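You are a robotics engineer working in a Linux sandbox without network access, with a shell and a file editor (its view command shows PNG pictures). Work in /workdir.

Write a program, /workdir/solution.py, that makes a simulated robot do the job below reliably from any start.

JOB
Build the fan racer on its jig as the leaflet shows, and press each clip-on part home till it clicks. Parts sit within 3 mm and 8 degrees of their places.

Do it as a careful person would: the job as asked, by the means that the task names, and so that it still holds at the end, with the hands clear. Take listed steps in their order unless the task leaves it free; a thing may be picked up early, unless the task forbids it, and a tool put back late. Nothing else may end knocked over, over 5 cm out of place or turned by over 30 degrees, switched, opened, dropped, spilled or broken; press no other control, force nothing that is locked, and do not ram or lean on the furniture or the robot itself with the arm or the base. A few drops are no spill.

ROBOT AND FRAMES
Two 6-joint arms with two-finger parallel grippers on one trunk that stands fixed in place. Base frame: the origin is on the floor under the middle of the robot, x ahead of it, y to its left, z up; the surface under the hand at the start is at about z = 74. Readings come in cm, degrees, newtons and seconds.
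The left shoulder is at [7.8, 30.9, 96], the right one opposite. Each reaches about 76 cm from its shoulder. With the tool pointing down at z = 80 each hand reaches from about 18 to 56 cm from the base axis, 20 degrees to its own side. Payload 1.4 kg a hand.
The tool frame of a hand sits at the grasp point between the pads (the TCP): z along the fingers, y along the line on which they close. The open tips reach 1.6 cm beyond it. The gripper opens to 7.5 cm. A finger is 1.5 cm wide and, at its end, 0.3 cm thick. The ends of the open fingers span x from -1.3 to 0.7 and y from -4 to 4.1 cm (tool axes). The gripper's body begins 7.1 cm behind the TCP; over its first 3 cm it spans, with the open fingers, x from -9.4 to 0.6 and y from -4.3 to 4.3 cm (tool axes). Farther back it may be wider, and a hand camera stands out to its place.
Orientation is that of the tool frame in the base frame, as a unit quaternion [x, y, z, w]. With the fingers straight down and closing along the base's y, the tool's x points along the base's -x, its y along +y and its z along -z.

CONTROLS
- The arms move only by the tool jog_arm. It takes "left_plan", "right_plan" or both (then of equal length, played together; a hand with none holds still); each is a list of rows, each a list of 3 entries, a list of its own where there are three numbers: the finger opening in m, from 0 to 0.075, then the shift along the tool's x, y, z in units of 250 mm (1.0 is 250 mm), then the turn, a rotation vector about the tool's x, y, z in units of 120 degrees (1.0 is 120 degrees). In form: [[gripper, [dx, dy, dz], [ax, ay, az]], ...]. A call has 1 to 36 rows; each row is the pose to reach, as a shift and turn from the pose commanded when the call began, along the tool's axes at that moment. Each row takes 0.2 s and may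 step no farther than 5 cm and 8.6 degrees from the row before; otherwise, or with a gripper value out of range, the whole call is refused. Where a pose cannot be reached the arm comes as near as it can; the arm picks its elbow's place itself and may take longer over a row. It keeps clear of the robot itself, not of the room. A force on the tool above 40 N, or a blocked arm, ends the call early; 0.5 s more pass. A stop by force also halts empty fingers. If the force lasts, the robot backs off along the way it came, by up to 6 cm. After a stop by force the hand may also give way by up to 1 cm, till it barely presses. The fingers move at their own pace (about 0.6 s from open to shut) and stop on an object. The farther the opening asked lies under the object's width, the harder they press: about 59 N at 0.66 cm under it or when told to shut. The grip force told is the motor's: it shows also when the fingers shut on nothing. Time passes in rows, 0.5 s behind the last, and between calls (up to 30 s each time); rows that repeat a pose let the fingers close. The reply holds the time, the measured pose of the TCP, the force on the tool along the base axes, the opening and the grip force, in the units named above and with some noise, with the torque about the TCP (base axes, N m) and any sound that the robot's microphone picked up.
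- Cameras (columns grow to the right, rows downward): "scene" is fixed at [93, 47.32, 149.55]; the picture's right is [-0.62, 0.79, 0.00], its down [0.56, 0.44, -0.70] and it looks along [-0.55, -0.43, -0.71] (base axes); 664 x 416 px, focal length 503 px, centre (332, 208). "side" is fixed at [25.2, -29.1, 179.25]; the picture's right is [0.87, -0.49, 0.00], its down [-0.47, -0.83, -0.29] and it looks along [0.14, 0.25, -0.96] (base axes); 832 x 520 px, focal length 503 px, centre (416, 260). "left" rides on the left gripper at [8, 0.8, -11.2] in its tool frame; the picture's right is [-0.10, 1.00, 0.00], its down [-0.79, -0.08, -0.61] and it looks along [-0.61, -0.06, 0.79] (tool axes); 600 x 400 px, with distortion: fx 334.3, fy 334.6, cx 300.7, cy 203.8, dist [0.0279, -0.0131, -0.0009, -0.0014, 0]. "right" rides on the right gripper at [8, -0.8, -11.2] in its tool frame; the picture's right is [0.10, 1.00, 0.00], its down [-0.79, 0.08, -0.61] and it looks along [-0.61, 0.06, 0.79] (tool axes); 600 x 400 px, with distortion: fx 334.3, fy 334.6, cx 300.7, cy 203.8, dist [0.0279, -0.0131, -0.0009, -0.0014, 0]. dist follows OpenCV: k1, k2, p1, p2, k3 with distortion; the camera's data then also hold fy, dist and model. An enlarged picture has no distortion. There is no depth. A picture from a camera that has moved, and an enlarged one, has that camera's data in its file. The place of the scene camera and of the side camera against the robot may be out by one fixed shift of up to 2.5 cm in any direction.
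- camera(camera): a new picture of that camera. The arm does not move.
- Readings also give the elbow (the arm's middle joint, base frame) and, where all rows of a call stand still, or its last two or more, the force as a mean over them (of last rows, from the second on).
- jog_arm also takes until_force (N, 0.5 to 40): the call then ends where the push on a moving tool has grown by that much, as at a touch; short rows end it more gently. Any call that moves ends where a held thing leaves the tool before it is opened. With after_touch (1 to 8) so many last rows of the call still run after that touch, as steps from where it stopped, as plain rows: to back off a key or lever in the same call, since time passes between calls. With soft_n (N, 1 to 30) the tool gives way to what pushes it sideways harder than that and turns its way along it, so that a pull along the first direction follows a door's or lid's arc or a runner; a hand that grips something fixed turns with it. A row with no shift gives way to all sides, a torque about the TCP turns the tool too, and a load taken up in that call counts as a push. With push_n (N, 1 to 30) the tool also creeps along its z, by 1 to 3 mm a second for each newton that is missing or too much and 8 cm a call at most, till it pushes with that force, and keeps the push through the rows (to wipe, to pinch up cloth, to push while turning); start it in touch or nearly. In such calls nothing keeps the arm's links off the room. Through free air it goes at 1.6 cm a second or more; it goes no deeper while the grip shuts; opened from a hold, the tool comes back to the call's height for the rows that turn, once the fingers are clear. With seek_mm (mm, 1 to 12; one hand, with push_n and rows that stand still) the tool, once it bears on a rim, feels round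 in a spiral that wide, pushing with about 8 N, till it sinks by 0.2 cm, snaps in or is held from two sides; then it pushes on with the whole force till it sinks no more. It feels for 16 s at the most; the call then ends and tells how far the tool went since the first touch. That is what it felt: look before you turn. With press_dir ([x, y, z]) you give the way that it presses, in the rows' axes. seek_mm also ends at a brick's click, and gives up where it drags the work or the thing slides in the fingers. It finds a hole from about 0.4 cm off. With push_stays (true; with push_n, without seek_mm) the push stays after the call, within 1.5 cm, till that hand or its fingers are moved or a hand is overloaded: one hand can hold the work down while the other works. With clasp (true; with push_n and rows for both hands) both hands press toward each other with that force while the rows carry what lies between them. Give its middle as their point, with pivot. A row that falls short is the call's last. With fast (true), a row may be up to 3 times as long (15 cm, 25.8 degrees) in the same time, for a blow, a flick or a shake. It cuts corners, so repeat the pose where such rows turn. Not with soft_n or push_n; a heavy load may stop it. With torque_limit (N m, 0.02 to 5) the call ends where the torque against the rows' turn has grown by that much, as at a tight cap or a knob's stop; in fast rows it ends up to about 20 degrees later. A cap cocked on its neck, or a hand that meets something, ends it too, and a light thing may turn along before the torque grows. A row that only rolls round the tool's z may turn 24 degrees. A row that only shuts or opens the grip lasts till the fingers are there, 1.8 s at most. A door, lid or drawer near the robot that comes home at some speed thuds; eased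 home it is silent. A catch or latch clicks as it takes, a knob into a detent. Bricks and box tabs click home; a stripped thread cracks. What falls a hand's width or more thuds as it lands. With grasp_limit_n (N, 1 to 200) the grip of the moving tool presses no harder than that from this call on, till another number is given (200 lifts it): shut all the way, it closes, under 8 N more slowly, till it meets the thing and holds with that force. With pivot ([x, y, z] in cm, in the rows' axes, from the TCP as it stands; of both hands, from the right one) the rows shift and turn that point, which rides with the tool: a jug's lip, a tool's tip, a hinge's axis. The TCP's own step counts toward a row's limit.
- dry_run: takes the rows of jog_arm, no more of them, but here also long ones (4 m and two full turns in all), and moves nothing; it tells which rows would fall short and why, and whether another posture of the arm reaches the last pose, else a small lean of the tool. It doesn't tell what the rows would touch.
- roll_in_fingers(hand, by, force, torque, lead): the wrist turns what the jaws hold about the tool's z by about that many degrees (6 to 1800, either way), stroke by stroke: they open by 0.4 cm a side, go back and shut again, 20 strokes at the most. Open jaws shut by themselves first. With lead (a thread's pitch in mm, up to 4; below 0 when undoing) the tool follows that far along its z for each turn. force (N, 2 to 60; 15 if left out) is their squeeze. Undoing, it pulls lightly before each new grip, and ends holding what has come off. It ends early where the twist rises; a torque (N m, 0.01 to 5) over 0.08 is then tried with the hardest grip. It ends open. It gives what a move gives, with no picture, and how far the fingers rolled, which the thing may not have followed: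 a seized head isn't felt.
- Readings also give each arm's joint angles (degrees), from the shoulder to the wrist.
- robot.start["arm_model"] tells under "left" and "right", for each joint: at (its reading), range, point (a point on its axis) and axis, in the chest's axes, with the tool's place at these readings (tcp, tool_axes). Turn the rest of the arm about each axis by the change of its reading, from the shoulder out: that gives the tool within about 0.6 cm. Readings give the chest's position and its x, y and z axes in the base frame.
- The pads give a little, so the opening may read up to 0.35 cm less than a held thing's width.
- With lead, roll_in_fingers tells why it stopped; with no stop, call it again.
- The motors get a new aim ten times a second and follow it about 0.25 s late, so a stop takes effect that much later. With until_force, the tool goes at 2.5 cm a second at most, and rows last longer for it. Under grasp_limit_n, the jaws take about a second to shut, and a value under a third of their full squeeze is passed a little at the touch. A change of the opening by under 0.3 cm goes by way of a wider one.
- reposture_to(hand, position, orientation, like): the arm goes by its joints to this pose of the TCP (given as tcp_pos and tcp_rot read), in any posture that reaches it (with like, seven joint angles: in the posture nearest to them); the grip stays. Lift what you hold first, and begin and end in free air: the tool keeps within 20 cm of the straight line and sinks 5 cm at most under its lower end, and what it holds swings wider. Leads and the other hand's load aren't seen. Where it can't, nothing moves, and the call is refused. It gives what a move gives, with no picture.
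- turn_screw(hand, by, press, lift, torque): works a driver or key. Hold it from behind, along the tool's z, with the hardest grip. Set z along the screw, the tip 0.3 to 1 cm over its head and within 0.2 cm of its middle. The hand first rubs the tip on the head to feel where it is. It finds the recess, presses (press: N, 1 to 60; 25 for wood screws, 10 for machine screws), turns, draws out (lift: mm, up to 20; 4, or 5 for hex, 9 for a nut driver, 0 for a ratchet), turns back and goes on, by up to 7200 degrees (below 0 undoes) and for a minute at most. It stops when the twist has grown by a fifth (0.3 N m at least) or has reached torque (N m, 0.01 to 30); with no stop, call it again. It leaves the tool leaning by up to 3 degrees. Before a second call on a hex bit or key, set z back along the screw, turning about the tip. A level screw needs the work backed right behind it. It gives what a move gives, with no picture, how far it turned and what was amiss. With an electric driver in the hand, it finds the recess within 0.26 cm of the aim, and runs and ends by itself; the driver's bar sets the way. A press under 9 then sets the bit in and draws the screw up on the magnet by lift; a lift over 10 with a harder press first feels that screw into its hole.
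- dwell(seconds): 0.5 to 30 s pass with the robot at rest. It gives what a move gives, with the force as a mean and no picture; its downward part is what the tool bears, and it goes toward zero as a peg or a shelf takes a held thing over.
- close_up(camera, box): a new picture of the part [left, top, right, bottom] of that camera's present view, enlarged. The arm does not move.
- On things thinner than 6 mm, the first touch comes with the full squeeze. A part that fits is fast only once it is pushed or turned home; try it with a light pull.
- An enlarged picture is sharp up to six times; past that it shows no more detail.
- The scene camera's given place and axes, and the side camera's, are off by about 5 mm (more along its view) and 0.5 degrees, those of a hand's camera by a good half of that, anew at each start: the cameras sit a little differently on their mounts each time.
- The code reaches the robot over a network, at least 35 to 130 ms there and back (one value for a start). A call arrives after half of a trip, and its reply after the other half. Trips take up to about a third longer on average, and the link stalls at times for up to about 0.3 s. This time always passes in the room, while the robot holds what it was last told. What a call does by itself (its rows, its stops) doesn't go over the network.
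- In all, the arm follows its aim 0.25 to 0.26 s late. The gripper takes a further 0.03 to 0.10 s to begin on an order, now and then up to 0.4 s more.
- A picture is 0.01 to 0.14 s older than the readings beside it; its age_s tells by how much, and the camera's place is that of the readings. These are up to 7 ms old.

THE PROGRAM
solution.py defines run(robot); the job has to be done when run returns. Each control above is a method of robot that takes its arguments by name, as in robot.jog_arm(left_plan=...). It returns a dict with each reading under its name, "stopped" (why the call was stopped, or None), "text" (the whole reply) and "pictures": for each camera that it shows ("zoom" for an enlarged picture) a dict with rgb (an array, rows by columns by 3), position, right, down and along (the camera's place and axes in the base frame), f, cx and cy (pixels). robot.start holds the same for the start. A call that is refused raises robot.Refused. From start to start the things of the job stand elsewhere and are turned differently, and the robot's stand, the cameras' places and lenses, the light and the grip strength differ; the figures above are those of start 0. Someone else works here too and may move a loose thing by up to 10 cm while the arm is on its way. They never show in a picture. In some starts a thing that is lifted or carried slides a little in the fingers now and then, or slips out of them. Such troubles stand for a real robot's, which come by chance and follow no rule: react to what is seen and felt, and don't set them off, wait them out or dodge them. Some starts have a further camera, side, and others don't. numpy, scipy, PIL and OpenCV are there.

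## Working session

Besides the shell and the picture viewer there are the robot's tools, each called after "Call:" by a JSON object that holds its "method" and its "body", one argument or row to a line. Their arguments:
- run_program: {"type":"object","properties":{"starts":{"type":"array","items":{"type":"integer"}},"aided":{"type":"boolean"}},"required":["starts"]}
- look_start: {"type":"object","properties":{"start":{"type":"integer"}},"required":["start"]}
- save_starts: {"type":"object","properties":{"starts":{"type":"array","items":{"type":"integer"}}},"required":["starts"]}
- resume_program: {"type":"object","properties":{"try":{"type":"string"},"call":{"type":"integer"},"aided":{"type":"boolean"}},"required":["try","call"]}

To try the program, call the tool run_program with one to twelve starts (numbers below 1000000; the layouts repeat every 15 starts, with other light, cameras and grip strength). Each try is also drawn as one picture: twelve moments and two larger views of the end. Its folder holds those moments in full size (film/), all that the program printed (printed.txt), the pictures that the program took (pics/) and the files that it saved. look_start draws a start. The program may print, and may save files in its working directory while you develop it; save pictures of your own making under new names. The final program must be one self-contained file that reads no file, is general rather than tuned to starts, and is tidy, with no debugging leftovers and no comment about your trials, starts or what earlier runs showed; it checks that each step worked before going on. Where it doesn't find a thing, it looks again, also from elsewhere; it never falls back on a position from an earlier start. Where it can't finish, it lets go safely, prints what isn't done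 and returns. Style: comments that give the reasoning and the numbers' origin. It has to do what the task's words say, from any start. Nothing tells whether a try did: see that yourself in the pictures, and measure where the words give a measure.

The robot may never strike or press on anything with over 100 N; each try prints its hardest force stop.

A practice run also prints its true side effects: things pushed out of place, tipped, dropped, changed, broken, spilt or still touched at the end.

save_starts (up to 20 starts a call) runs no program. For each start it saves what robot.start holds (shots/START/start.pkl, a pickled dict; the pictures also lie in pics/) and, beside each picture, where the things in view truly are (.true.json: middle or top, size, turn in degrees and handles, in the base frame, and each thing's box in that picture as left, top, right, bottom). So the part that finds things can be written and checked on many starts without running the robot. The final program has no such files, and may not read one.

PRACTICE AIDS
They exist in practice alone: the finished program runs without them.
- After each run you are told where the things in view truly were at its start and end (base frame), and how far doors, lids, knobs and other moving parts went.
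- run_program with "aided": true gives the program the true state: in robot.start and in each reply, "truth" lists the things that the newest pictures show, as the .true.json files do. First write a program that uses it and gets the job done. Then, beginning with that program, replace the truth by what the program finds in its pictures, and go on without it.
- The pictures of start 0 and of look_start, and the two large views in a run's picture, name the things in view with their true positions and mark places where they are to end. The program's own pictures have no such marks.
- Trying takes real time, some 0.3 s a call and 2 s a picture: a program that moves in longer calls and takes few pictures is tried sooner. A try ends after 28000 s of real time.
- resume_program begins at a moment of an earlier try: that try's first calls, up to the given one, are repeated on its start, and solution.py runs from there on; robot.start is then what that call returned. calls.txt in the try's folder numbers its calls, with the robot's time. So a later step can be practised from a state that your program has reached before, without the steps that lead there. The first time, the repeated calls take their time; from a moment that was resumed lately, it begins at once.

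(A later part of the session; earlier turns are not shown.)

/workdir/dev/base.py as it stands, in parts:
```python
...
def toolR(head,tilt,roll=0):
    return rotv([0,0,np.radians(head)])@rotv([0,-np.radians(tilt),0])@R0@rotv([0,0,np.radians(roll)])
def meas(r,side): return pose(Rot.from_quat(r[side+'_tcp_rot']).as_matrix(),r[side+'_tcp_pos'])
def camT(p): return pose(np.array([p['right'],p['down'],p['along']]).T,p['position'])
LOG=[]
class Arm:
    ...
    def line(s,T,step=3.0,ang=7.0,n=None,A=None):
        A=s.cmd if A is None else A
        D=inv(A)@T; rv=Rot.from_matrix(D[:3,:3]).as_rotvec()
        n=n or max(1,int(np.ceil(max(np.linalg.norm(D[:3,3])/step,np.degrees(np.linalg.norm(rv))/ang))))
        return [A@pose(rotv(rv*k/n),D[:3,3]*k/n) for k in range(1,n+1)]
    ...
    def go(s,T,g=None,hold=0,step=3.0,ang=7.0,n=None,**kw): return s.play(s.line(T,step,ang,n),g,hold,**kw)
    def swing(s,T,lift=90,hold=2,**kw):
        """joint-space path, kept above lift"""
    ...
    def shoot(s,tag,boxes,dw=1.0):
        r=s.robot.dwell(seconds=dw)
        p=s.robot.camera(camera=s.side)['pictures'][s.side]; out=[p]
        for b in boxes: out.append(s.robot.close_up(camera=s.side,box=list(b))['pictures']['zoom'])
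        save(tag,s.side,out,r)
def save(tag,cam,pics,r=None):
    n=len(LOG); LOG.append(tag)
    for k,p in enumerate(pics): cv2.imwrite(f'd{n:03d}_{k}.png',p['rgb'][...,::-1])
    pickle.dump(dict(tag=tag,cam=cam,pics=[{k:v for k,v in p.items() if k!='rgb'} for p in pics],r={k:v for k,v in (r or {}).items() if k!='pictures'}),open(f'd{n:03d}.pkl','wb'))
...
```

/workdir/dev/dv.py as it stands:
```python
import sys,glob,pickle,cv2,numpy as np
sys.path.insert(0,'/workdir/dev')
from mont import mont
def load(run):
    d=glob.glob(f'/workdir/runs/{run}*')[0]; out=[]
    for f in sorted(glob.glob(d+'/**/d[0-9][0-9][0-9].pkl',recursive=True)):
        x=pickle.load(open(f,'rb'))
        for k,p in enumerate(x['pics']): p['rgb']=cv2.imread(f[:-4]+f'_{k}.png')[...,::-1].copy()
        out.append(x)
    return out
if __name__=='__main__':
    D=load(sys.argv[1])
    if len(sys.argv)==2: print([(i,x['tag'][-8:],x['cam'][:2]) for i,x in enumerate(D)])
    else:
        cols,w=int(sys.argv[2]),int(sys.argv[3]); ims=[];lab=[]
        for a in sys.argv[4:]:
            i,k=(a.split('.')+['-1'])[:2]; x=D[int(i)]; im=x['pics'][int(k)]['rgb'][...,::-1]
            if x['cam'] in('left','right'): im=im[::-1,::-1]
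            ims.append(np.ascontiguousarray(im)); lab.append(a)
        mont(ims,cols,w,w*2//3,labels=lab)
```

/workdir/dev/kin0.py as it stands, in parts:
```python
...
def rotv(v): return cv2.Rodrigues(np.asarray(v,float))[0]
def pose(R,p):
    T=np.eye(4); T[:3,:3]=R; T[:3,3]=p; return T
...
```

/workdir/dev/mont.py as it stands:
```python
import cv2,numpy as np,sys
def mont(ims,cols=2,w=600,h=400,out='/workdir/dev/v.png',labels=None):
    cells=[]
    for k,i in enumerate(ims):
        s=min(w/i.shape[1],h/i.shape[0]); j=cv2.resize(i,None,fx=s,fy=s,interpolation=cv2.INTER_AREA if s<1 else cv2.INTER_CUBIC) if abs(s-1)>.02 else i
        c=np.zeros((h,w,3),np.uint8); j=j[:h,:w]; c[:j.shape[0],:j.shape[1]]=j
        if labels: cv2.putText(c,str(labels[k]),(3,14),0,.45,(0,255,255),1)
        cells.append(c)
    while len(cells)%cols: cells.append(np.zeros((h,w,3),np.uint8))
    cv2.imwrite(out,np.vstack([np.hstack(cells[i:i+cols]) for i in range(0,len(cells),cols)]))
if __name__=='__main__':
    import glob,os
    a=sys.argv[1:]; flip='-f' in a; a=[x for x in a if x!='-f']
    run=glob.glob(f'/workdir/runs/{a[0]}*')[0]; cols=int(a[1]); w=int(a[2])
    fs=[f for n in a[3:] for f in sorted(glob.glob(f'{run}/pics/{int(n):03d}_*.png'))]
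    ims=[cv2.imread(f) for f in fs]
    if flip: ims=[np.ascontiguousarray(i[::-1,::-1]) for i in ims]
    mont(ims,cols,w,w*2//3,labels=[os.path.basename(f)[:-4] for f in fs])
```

View /workdir/dev/v.png

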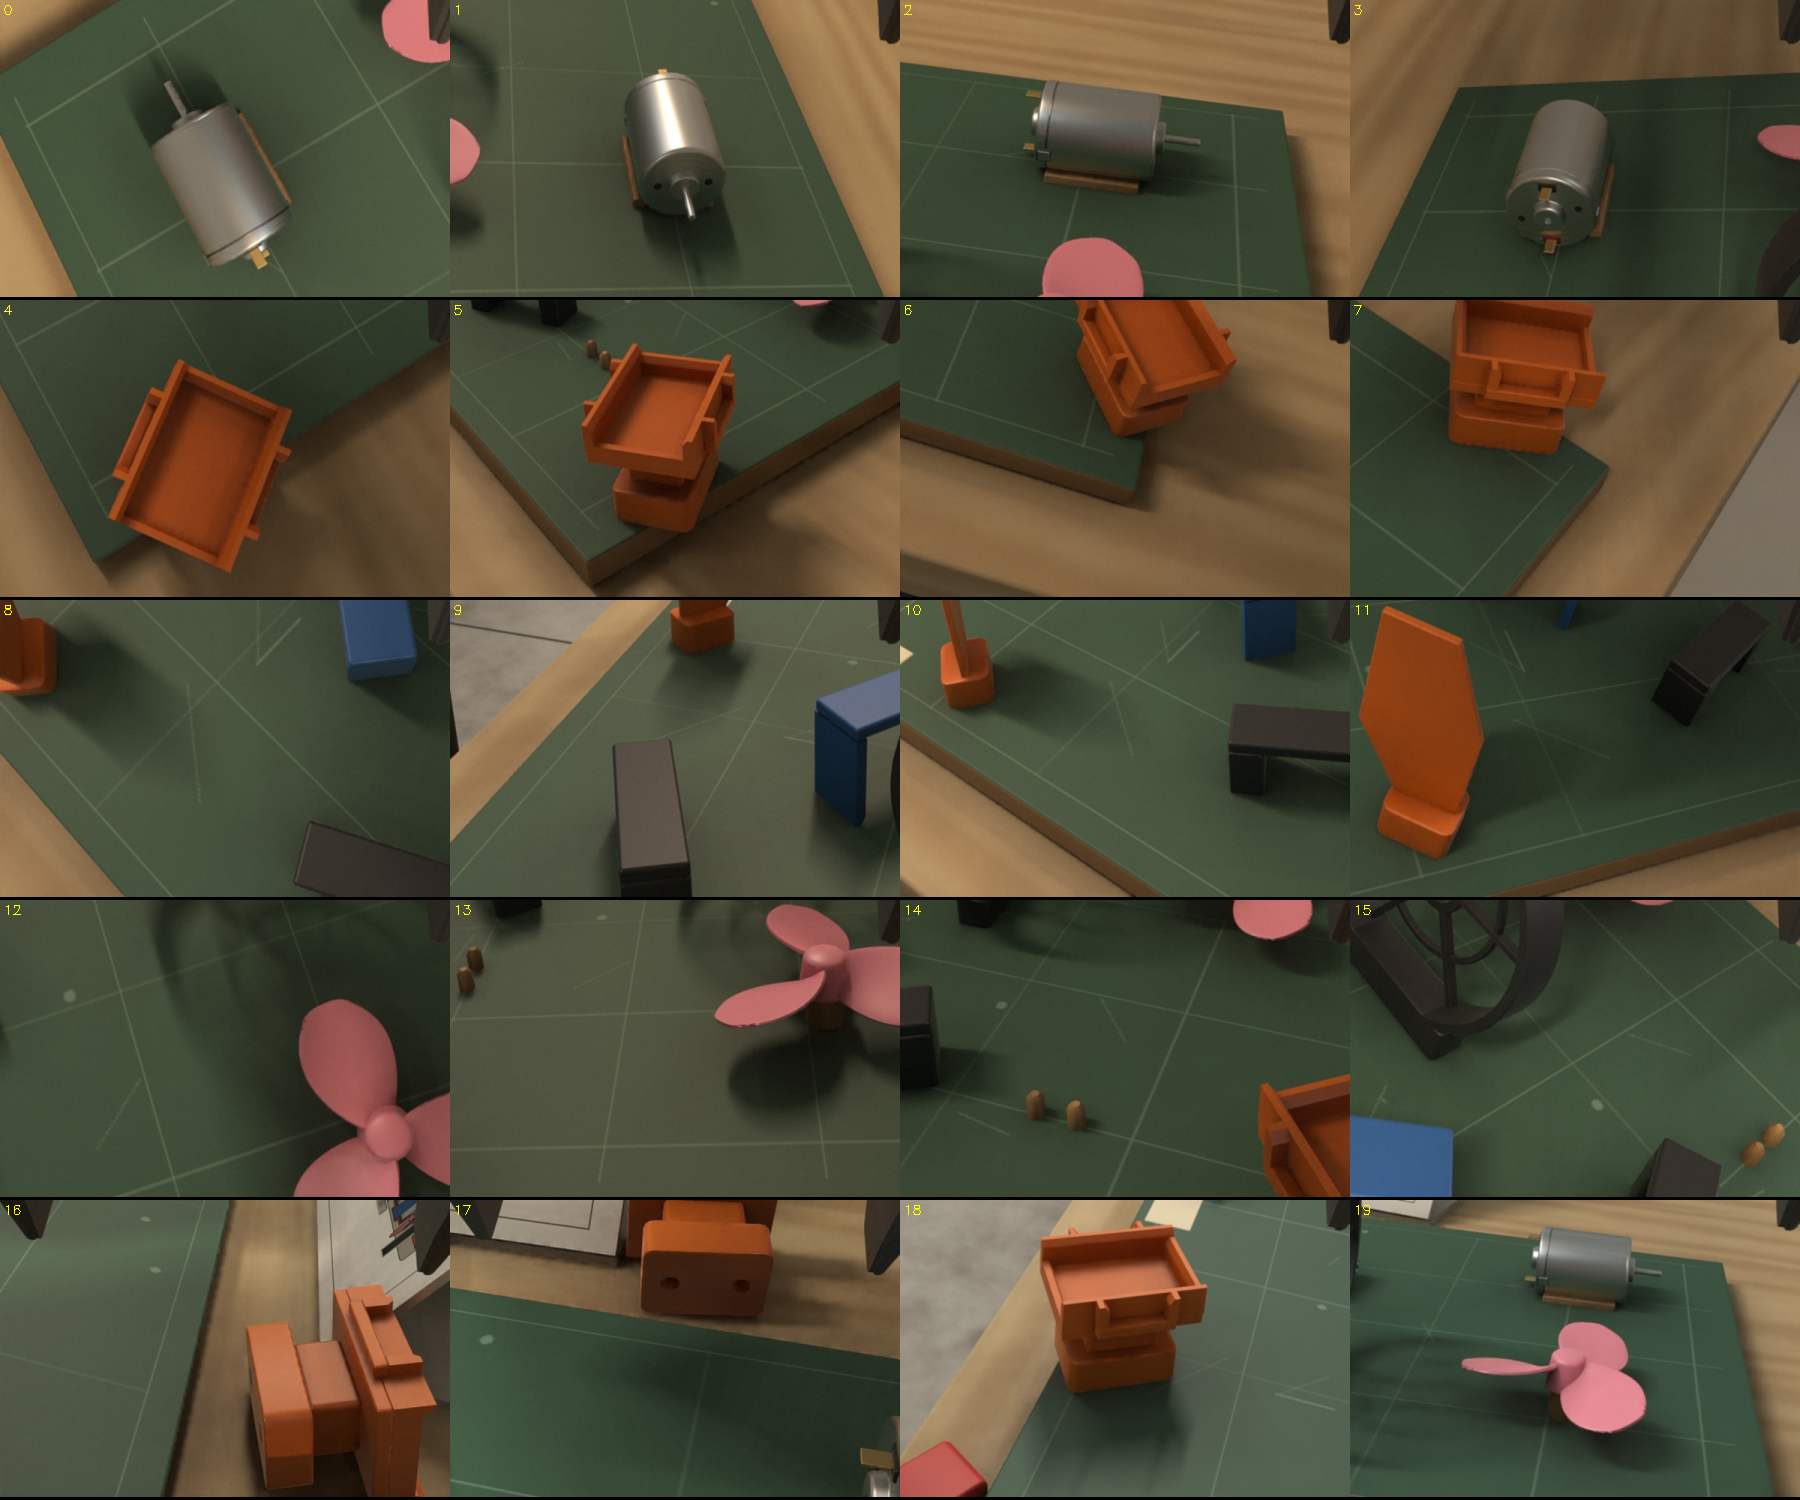

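```bash
cd /workdir
cat > dev/e1.py <<'EOF'
def run(robot):
    A={s:Arm(robot,s) for s in ('left','right')}
    L,R=A['left'],A['right']
    R.swing(pose(toolR(-30,0),[26,-40,98]),quiet=True)
    L.swing(pose(toolR(0,0),[38,14,92]),quiet=True)
    R.swing(pose(toolR(90,53),[36,-8,96]))
    for g in (0.075,0.05,0.03,0.015,0.0):
        L.go(L.cmd,g=g,hold=4); L.shoot('own%g'%g,[(180,120,420,280)])
        if g in (0.075,0.0): R.shoot('side%g'%g,[(240,110,360,190)],dw=.5)
    for roll in (45,90,-45):
        L.go(pose(toolR(roll,0),[38,14,92]),g=0.03,hold=3); R.shoot('roll%g'%roll,[(240,110,360,190)],dw=.5)
    R.swing(pose(toolR(-30,0),[26,-40,98]),quiet=True)
    for g in (0.075,0.05,0.03,0.015,0.0):
        R.go(R.cmd,g=g,hold=4,quiet=True); R.shoot('rown%g'%g,[(180,120,420,280)],dw=.5)
    T=pose(toolR(-20,30),[52,12,86]); L.swing(T); 
    for k in range(3): r=robot.dwell(seconds=.5); print(r['left_tcp_pos'])
    for ax in range(3):
        for d in (.1,.2,.4,.6,.5,.4,.2,0,-.2,0):
            X=T.copy(); X[ax,3]+=d; r=L.go(X,hold=1,quiet=True)
            print(ax,d,np.round(np.array(r['left_tcp_pos'])-T[:3,3],2),r['left_wrist_force'])
            if d in(.6,-.2,0): save('step%d_%g'%(ax,d),'left',[robot.camera(camera='left')['pictures']['left']],r)
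EOF
cat dev/kin0.py dev/base.py dev/e1.py > solution.py
```

```text
(no output)
```

Call:
{"method": "run_program", "body": {
  "starts": [0]
}}

```text
start 0: the program ran to its end; ended at 105 s after 108 calls; force stops 0; side effects: none; picture: runs/008_start0/film.png
truly, at the start (base frame, cm): racer wheel set middle [35.4, 36.5, 76.6], turned 177.0 degrees; racer wheel set middle [43.2, 37.4, 76.6], turned 122.0 degrees; racer battery middle [46.4, 15.6, 76.0], turned -143.0 degrees; racer motor middle [60.5, -30.8, 76.6], turned -180.0 degrees; axle keeper middle [39.1, 5.2, 75.9], turned -171.0 degrees; axle keeper middle [36.0, 27.9, 75.9], turned 4.0 degrees; bumper middle [63.0, 11.9, 76.2], turned 43.0 degrees; marker lamp middle [47.9, 0.7, 76.1], turned 125.0 degrees; marker lamp middle [46.2, 20.2, 76.1], turned -173.0 degrees; battery strap middle [35.7, 17.7, 76.3], turned -119.0 degrees; power jumper middle [49.7, 4.2, 76.2], turned -106.0 degrees; motor pylon middle [69.1, -25.8, 76.0], turned 158.0 degrees; motor clamp middle [49.6, -37.7, 76.1], turned 34.0 degrees; pink propeller middle [51.2, -30.0, 76.7], turned -90.0 degrees; fan guard middle [50.0, -22.0, 79.4], turned -90.0 degrees; tail fin middle [40.3, -45.3, 74.5], turned 179.0 degrees
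truly, at the end (base frame, cm): racer wheel set middle [35.4, 36.5, 76.6], turned 177.0 degrees; racer wheel set middle [43.2, 37.4, 76.6], turned 122.0 degrees; racer battery middle [46.4, 15.6, 76.0], turned -143.0 degrees; racer motor middle [60.5, -30.8, 76.6], turned -180.0 degrees; axle keeper middle [39.1, 5.2, 75.9], turned -171.0 degrees; axle keeper middle [36.0, 27.9, 75.9], turned 4.0 degrees; bumper middle [63.0, 11.9, 76.2], turned 43.0 degrees; marker lamp middle [47.9, 0.7, 76.1], turned 125.0 degrees; marker lamp middle [46.2, 20.2, 76.1], turned -173.0 degrees; battery strap middle [35.7, 17.7, 76.3], turned -119.0 degrees; power jumper middle [49.7, 4.2, 76.2], turned -106.0 degrees; motor pylon middle [69.1, -25.8, 76.0], turned 158.0 degrees; motor clamp middle [49.6, -37.7, 76.1], turned 34.0 degrees; pink propeller middle [51.2, -30.0, 76.7], turned -90.0 degrees; fan guard middle [50.0, -22.0, 79.4], turned -90.0 degrees; tail fin middle [40.3, -45.3, 74.5], turned 179.0 degrees
right go [36. -8. 96.] err [ 0.15 -0.21  0.38] [-0.3  -0.29 -0.87] F [-0.7, -0.1, 0.2] w 7.49 None t 10.7
left go [38. 14. 92.] err [-0.3   0.17  0.23] [ 0.    0.23 -0.34] F [-1.8, 0.3, -1.1] w 7.49 None t 12.3
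left go [38. 14. 92.] err [-0.27  0.14  0.19] [ 0.11  0.23 -0.  ] F [-1.9, 1.9, -1.7] w 4.99 None t 17.4
left go [38. 14. 92.] err [-0.26  0.11  0.19] [ 0.    0.23 -0.  ] F [-2.2, 1.3, 0.4] w 3.01 None t 21.1
left go [38. 14. 92.] err [-0.22  0.1   0.16] [ 0.    0.23 -0.  ] F [-1.3, 0.0, 0.0] w 1.5 None t 24.8
left go [38. 14. 92.] err [-0.2   0.08  0.16] [ 0.    0.23 -0.11] F [-0.5, 1.4, -0.3] w 0.0 None t 28.5
left go [38. 14. 92.] err [-0.12 -0.13 -0.26] [ 0.27  0.85 -0.69] F [3.2, -1.2, 0.5] w 3.01 None t 34.3
left go [38. 14. 92.] err [-0.06 -0.01 -0.26] [ 0.32  0.81 -0.49] F [1.9, -0.6, 0.0] w 3.01 None t 38.3
left go [38. 14. 92.] err [ 0.15 -0.04  0.08] [-0.13 -0.32  0.84] F [0.5, -0.1, 0.2] w 3.01 None t 44.9
left go [52. 12. 86.] err [-0.06 -0.24  0.82] [-0.27 -0.48 -0.69] F [-0.3, 0.2, 0.0] w 3.01 None t 69.8
[51.94, 11.76, 86.81]
[51.93, 11.77, 86.8]
[51.93, 11.77, 86.8]
0 0.1 [-0.04 -0.19  0.76] [-0.7, 0.0, 0.3]
0 0.2 [-0.13 -0.17  0.46] [-2.5, 0.5, 1.3]
0 0.4 [-0.01 -0.18  0.2 ] [-2.7, 1.1, -0.3]
0 0.6 [ 0.24 -0.19  0.25] [-2.8, 0.1, 0.0]
0 0.5 [ 0.25 -0.2   0.26] [-1.7, 0.9, 0.6]
0 0.4 [ 0.25 -0.21  0.27] [-1.8, 0.8, 0.5]
0 0.2 [ 0.2  -0.18  0.22] [1.5, -0.3, 1.5]
0 0 [-0.07 -0.08 -0.13] [1.5, 0.1, 1.2]
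0 -0.2 [-0.35 -0.03 -0.45] [1.4, -0.5, -0.1]
0 0 [-0.35 -0.02 -0.47] [-0.3, -0.6, -0.5]
1 0.1 [-0.33  0.   -0.46] [0.1, -0.3, -0.9]
1 0.2 [-0.31  0.07 -0.46] [2.0, -0.5, -0.8]
1 0.4 [-0.26  0.18 -0.43] [0.6, -1.1, 0.5]
1 0.6 [-0.21  0.37 -0.47] [2.3, -2.1, 0.1]
1 0.5 [-0.21  0.36 -0.47] [2.1, -1.1, -0.3]
1 0.4 [-0.22  0.3  -0.49] [1.4, -0.8, 0.4]
1 0.2 [-0.26  0.21 -0.48] [1.0, -0.7, -0.2]
1 0 [-0.31  0.1  -0.48] [-1.3, 0.7, -0.6]
1 -0.2 [-0.3   0.05 -0.48] [-1.8, 2.3, -1.1]
1 0 [-0.29  0.05 -0.46] [-0.4, 0.8, -0.5]
2 0.1 [-0.28  0.06 -0.45] [-0.9, 1.2, -1.3]
2 0.2 [-0.29  0.09 -0.4 ] [-1.6, 0.7, -0.6]
2 0.4 [-0.28  0.06 -0.32] [-0.3, 0.6, -0.5]
2 0.6 [-0.33  0.08 -0.32] [-0.9, 0.1, -0.7]
2 0.5 [-0.28  0.07 -0.28] [-1.5, 0.2, -0.4]
2 0.4 [-0.28  0.07 -0.25] [0.1, -0.3, -0.4]
2 0.2 [-0.28  0.04 -0.25] [0.9, 0.1, 0.6]
2 0 [-0.23  0.01 -0.27] [0.2, -0.3, 0.6]
2 -0.2 [-0.19  0.01 -0.26] [0.0, 0.2, 0.3]
2 0 [-0.18  0.02 -0.25] [0.5, 0.9, -0.7]
```

```bash
cd /workdir; python3 dev/dv.py 008; python3 dev/dv.py 008 3 600 1.0 1.1 6.1 7.1 8.1 9.1 0.0 3.0 5.0 0.1 3.1 5.1
```

```text
[(0, 'own0.075', 'le'), (1, 'ide0.075', 'ri'), (2, 'own0.05', 'le'), (3, 'own0.03', 'le'), (4, 'own0.015', 'le'), (5, 'own0', 'le'), (6, 'side0', 'ri'), (7, 'roll45', 'ri'), (8, 'roll90', 'ri'), (9, 'roll-45', 'ri'), (10, 'own0.075', 'ri'), (11, 'rown0.05', 'ri'), (12, 'rown0.03', 'ri'), (13, 'own0.015', 'ri'), (14, 'rown0', 'ri'), (15, 'tep0_0.6', 'le'), (16, 'step0_0', 'le'), (17, 'ep0_-0.2', 'le'), (18, 'step0_0', 'le'), (19, 'tep1_0.6', 'le'), (20, 'step1_0', 'le'), (21, 'ep1_-0.2', 'le'), (22, 'step1_0', 'le'), (23, 'tep2_0.6', 'le'), (24, 'step2_0', 'le'), (25, 'ep2_-0.2', 'le'), (26, 'step2_0', 'le')]
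```

View /workdir/dev/v.png

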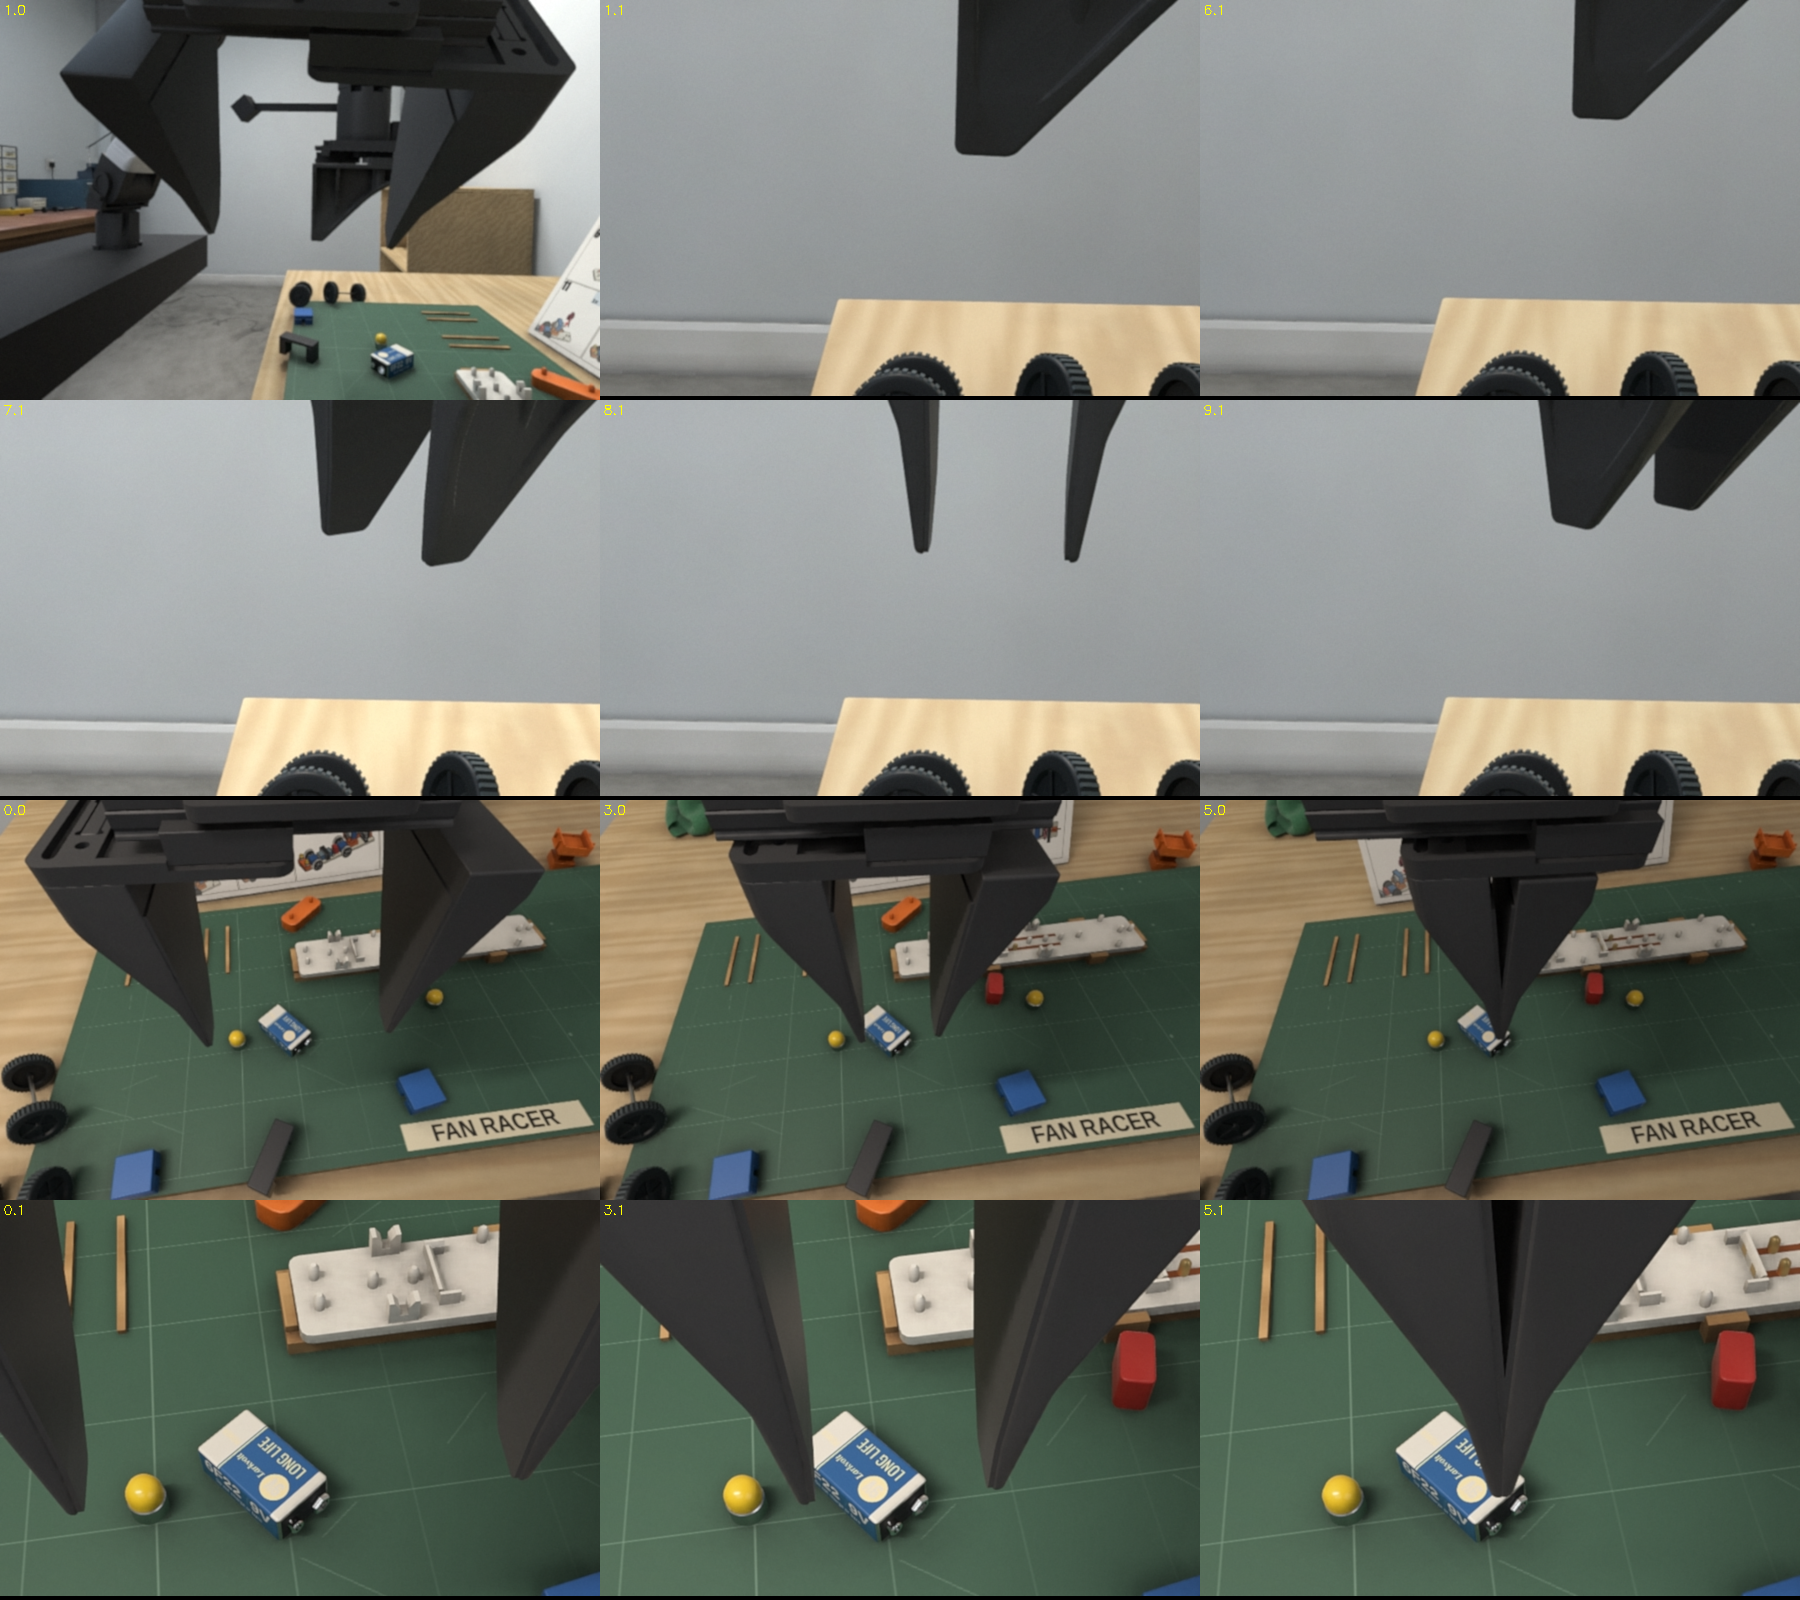

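```bash
cd /workdir; cat > dev/rect.py <<'EOF'
import sys; sys.path.insert(0,'/workdir/dev')
from kin0 import *
from dv import *
import json
from scipy.optimize import least_squares
def camT(p): return pose(np.array([p['right'],p['down'],p['along']]).T,p['position'])
def calib(s,c):
    d=pickle.load(open(f'/workdir/shots/{s}/start.pkl','rb')); p=d['pictures'][c]
    th=json.load(open(f'/workdir/shots/{s}/pics/000_{c}.true.json'))['things']; th=[t for t in th if 'box' in t]
    P=np.array([t['centre'] for t in th]); U=np.array([[(t['box'][0]+t['box'][2])/2,(t['box'][1]+t['box'][3])/2] for t in th])
    T0=camT(p)
    def TT(x): return pose(rotv(x[:3])@T0[:3,:3],T0[:3,3]+x[3:])
    def res(x):
        T=TT(x); X=(P-T[:3,3])@T[:3,:3]
        return np.r_[(X[:,:2]/X[:,2:]*p['f']+[p['cx'],p['cy']]-U).ravel()/.5,x[:3]/.01,x[3:]/1.5]
    r=least_squares(res,np.zeros(6),loss='soft_l1'); return TT(r.x),p
def rect(p,T,x0,x1,y0,y1,z,s):
    # picture: right = -y, down = -x  (as the robot sees it)
    ys=y1-(np.arange(int((y1-y0)*s))+.5)/s; xs=x1-(np.arange(int((x1-x0)*s))+.5)/s
    Y,X=np.meshgrid(ys,xs); C=(np.dstack([X,Y,np.full_like(X,z)])-T[:3,3])@T[:3,:3]
    return cv2.remap(p['rgb'][...,::-1].copy(),(C[...,0]/C[...,2]*p['f']+p['cx']-.5).astype('f4'),(C[...,1]/C[...,2]*p['f']+p['cy']-.5).astype('f4'),cv2.INTER_CUBIC)
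if __name__=='__main__':
    ims=[]
    for s,c,ox,oy in ((0,'side',0,0),(10,'scene',0,5),(12,'scene',-5,5)):
        T,p=calib(s,c)
        if s==0: p=load('005')[10]['pics'][0]
        im=rect(p,T,30+ox,70+ox,-42+oy,42+oy,75.2,14)
        im=cv2.convertScaleAbs(im,alpha=2,beta=-60)
        for y in range(-40,41,5): cv2.putText(im,str(y),(int((42-y)*14)-8,12),0,.4,(0,255,255)); cv2.line(im,(int((42-y)*14),14),(int((42-y)*14),30),(0,255,255))
        for x in range(30,71,5): cv2.putText(im,str(x),(0,int((70-x)*14)),0,.4,(0,255,255)); cv2.line(im,(18,int((70-x)*14)),(40,int((70-x)*14)),(0,255,255))
        ims.append(im)
    cv2.imwrite('/workdir/dev/v.png',np.vstack(ims))
EOF
python3 dev/rect.py
```

```text
(no output)
```

View /workdir/dev/v.png

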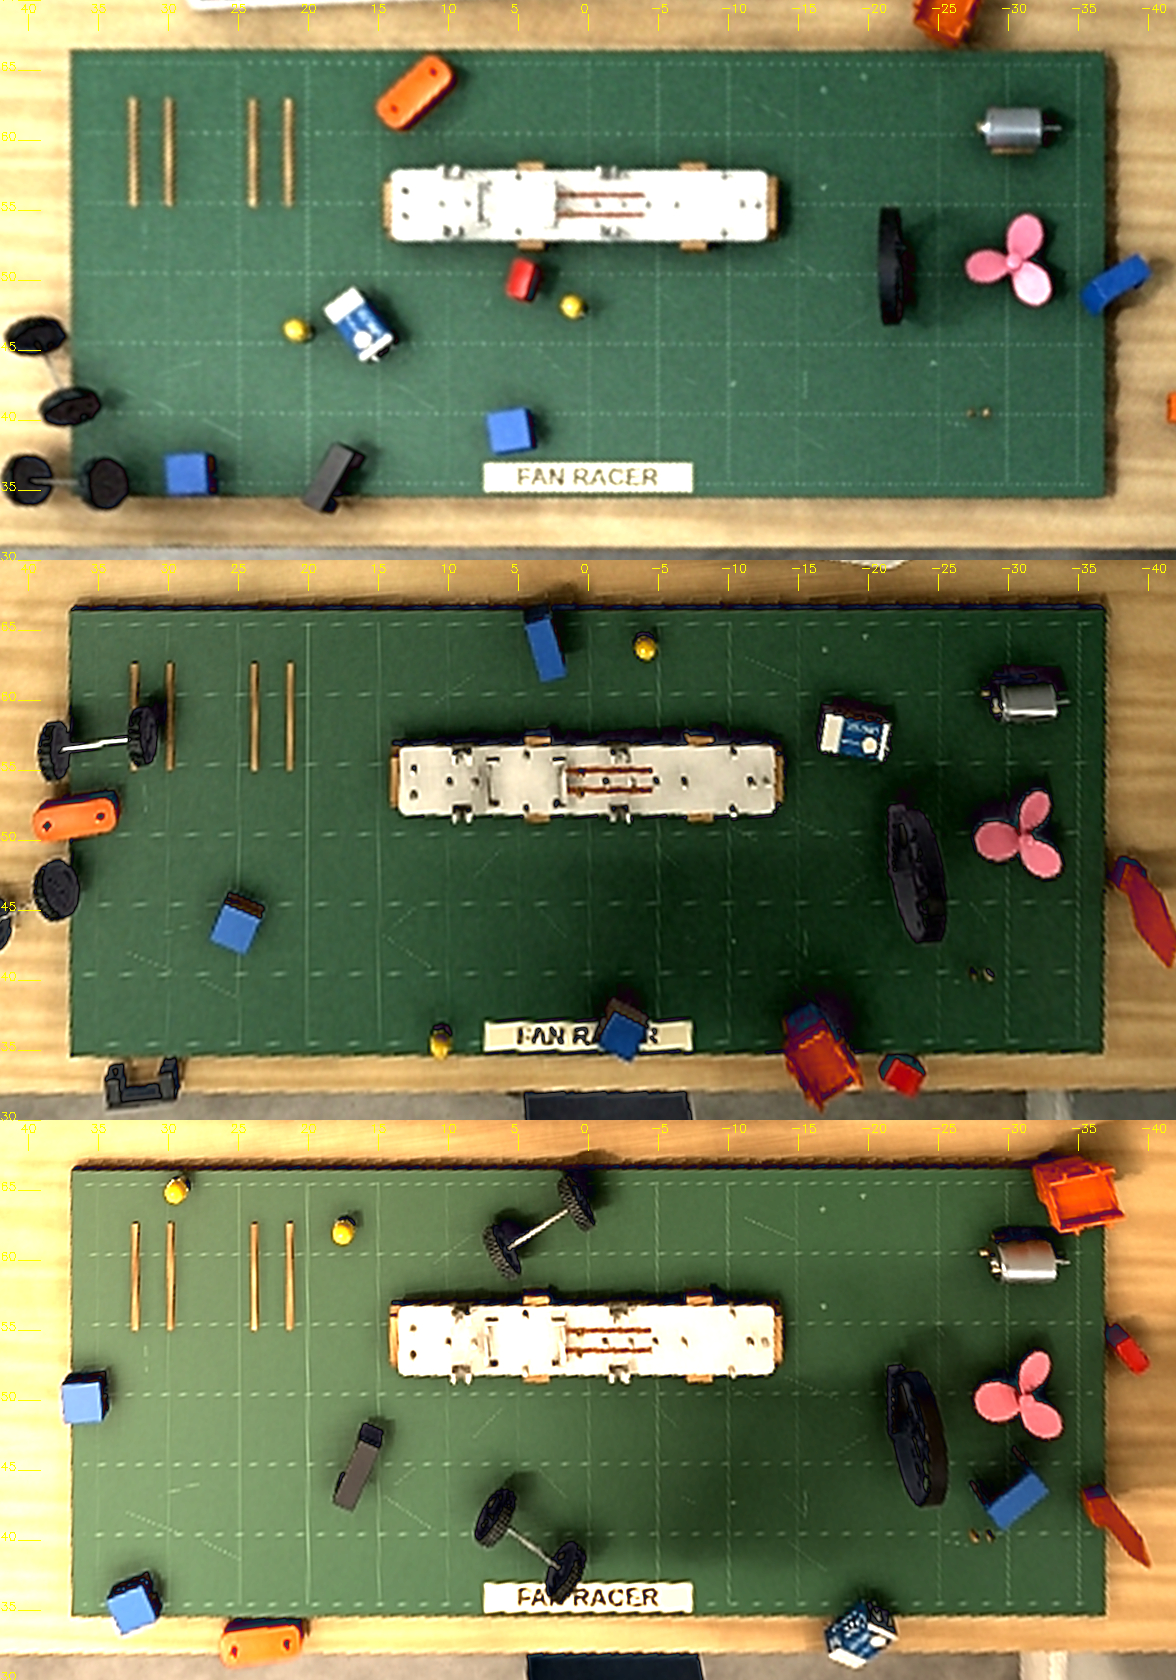

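```bash
cd /workdir
mkdir -p src; cat > src/a_geo.py <<'EOF'
import time
from itertools import product

import cv2
import numpy as np
from scipy.spatial import ConvexHull
from scipy.spatial.transform import Rotation

# ---------------------------------------------------------------------------------------------
# Geometry. Lengths are in cm, poses are 4 x 4 matrices.
# ---------------------------------------------------------------------------------------------
EX, EY, EZ = np.eye(3)
rad, deg = np.radians, np.degrees
norm = np.linalg.norm


def unit(v):
    v = np.asarray(v, float)
    return v / np.maximum(norm(v, axis=-1, keepdims=True), 1e-12)


def rotv(v):
    """The rotation matrix of a rotation vector (radians)."""
    return cv2.Rodrigues(np.asarray(v, float))[0]


def logr(R):
    """The rotation vector of a rotation matrix."""
    return Rotation.from_matrix(R[:3, :3]).as_rotvec()


def pose(R=None, p=(0, 0, 0)):
    T = np.eye(4)
    if R is not None:
        T[:3, :3] = R
    T[:3, 3] = p
    return T


def shift(x, y, z):
    return pose(None, (x, y, z))


def turn(axis, degrees):
    return pose(rotv(unit(axis) * rad(degrees)))


def inv(T):
    return pose(T[:3, :3].T, -T[:3, :3].T @ T[:3, 3])


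def apply(T, points):
    return np.asarray(points, float) @ T[:3, :3].T + T[:3, 3]


def moved(T, v):
    """T shifted by v along the outer axes."""
    return pose(T[:3, :3], T[:3, 3] + v)


def nudged(T, twist):
    """T turned about its own origin by twist[:3] and shifted by twist[3:], in the outer axes."""
    return pose(rotv(twist[:3]) @ T[:3, :3], T[:3, 3] + twist[3:])


def gap(A, B):
    """The twist that nudges B to A."""
    return np.r_[logr(A[:3, :3] @ B[:3, :3].T), A[:3, 3] - B[:3, 3]]


def apart(A, B):
    """How far two poses differ, in cm and degrees."""
    g = gap(A, B)
    return norm(g[3:]), deg(norm(g[:3]))


def skew(v):
    return np.array([[0, -v[2], v[1]], [v[2], 0, -v[0]], [-v[1], v[0], 0]])


def aligning(a, b):
    """The least rotation that takes the direction a to the direction b."""
    c = np.cross(a, b)
    if norm(c) < 1e-9 and np.dot(a, b) < 0:
        return rotv(unit(np.cross(a, [0.31, 0.55, 0.77])) * np.pi)
    return rotv(unit(c) * np.arctan2(norm(c), np.dot(a, b)))


class Piece:
    """A convex solid of one paint: the hull of some points, grown by a rounding radius."""

    def __init__(self, points, paint, rounding=0.0, trust=1.0):
        points = np.asarray(points, float)
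        hull = ConvexHull(points)
        same = np.abs(hull.equations[:, None] - hull.equations[None]).max(2) < 1e-5
        firsts, face = np.unique(same.argmax(1), return_inverse=True)
        self.normals = hull.equations[firsts, :3]
        self.levels = rounding - hull.equations[firsts, 3]
        edges = [(*np.delete(hull.simplices[i], k), face[i], face[j])
                 for i, others in enumerate(hull.neighbors) for k, j in enumerate(others)
                 if i < j and face[i] != face[j]]
        edges = np.array(edges)
        self.ends = points[edges[:, :2]]
        self.sides = edges[:, 2:]
        self.corners = points[hull.vertices]
        self.middle = (self.corners.min(0) + self.corners.max(0)) / 2
        self.radius = norm(self.corners - self.middle, axis=1).max() + 1.8 * rounding
        self.paint, self.rounding, self.trust = paint, rounding, trust


def box(xs, ys, zs, paint, rounding=0.0, trust=1.0):
    spans = [(min(s) + rounding, max(s) - rounding) for s in (xs, ys, zs)]
    return Piece(list(product(*spans)), paint, rounding, trust)


def slab(half_x, half_y, corner, zs, paint, rounding=0.0, at=(0, 0), facets=3):
    """An upright block whose plan has round corners."""
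    arc = rad(np.linspace(0, 90, facets + 1))
    plan = [(sx * (half_x - corner + (corner - rounding) * np.cos(a)) + at[0],
             sy * (half_y - corner + (corner - rounding) * np.sin(a)) + at[1])
            for a in arc for sx in (-1, 1) for sy in (-1, 1)]
    return Piece([(x, y, z) for x, y in plan for z in (zs[0] + rounding, zs[1] - rounding)], paint, rounding)


def lathe(profile, axis, at, paint, facets=20, trust=1.0):
    """A convex solid of revolution from (height, radius) pairs along the axis with that number."""
    arc = np.arange(facets) * 2 * np.pi / facets
    fair = 2 / (1 + np.cos(np.pi / facets))     # so that the facets lie as far in as the corners lie out
    points = [(h, r * fair * np.cos(a), r * fair * np.sin(a)) for h, r in profile for a in arc]
    return Piece(np.roll(points, axis, axis=1) + at, paint, trust=trust)


def prism(outline, axis, span, paint, rounding=0.0, trust=1.0):
    """An outline in the two other axes (in their natural order), drawn out along the axis with that number."""
    return Piece([np.insert(np.array(p, float), axis, h) for p in outline for h in span], paint, rounding, trust)


def cast(origin, rays, solids):
    """What each ray meets first among solids, a list of (pieces, pose): its range, the solid's
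    number (-1 for none), the piece's paint and the normal there."""
    n = len(rays)
    reach, who = np.full(n, 1e4), np.full(n, -1)
    paint, normal = np.full(n, -1), np.zeros((n, 3))
    for number, (pieces, T) in enumerate(solids):
        o, d = (origin - T[:3, 3]) @ T[:3, :3], rays @ T[:3, :3]
        to = np.array([p.middle for p in pieces]) - o
        clear = (to ** 2).sum(1) - np.array([p.radius for p in pieces]) ** 2
        near = (d @ to.T > np.sqrt(np.maximum(clear, 0))) | (clear < 0)
        for k in np.flatnonzero(near.any(0)):
            piece, which = pieces[k], np.flatnonzero(near[:, k])
            slope = d[which] @ piece.normals.T
            t = (piece.levels - piece.normals @ o) / np.where(np.abs(slope) < 1e-9, 1e-9, slope)
            entry = np.where(slope < 0, t, -1e9)
            face, first = entry.argmax(1), entry.max(1)
            hit = (first < np.where(slope < 0, 1e9, t).min(1)) & (first > 0) & (first < reach[which])
            which = which[hit]
            reach[which], who[which], paint[which] = first[hit], number, piece.paint
            normal[which] = piece.normals[face[hit]] @ T[:3, :3].T
    return reach, who, paint, normal
EOF
python3 - <<'EOF'
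import sys; sys.path.insert(0,'/workdir/dev')
from dv import *
D=load('005')
for i in (1,11,20,56):
    for p in D[i]['pics']: print({k:(v.shape if k=='rgb' else v) for k,v in p.items()})
EOF
```

```text
{'position': array([ 93.  ,  47.32, 149.55]), 'right': array([-0.6188,  0.7855,  0.    ]), 'down': array([ 0.5611,  0.4421, -0.6998]), 'along': array([-0.5497, -0.433 , -0.7144]), 'f': 3013.4, 'cx': 542.1, 'cy': -213.4, 'age_s': 0.037, 'rgb': (416, 664, 3)}
{'position': array([ 25.2 , -29.1 , 179.25]), 'right': array([ 0.8696, -0.4937,  0.    ]), 'down': array([-0.4725, -0.8322, -0.2902]), 'along': array([ 0.1433,  0.2523, -0.957 ]), 'f': 3017.5, 'cx': 236.4, 'cy': 683.1, 'age_s': 0.047, 'rgb': (520, 832, 3)}
{'position': array([46.51, 11.62, 96.16]), 'right': array([-0.5491,  0.7772, -0.3075]), 'down': array([0.6206, 0.6256, 0.4728]), 'along': array([ 0.5598,  0.0687, -0.8258]), 'f': 334.3, 'cx': 300.7, 'cy': 203.8, 'fy': 334.6, 'dist': array([ 0.0279, -0.0131, -0.0009, -0.0014,  0.    ]), 'model': 'radial', 'age_s': 0.028, 'rgb': (400, 600, 3)}
{'position': array([46.51, 11.62, 96.16]), 'right': array([-0.5491,  0.7772, -0.3075]), 'down': array([0.6206, 0.6256, 0.4728]), 'along': array([ 0.5598,  0.0687, -0.8258]), 'f': 953.0, 'cx': 301.4, 'cy': 463.1, 'age_s': 0.048, 'rgb': (396, 600, 3)}
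{'position': array([47.1 ,  0.25, 96.35]), 'right': array([0.8772, 0.2637, 0.4012]), 'down': array([ 0.1553, -0.9466,  0.2826]), 'along': array([ 0.4543, -0.1857, -0.8713]), 'f': 334.3, 'cx': 300.7, 'cy': 203.8, 'fy': 334.6, 'dist': array([ 0.0279, -0.0131, -0.0009, -0.0014,  0.    ]), 'model': 'radial', 'age_s': 0.033, 'rgb': (400, 600, 3)}
{'position': array([47.1 ,  0.25, 96.34]), 'right': array([0.8772, 0.2637, 0.4012]), 'down': array([ 0.1553, -0.9466,  0.2826]), 'along': array([ 0.4543, -0.1857, -0.8713]), 'f': 953.0, 'cx': 301.4, 'cy': 463.1, 'age_s': 0.03, 'rgb': (396, 600, 3)}
```

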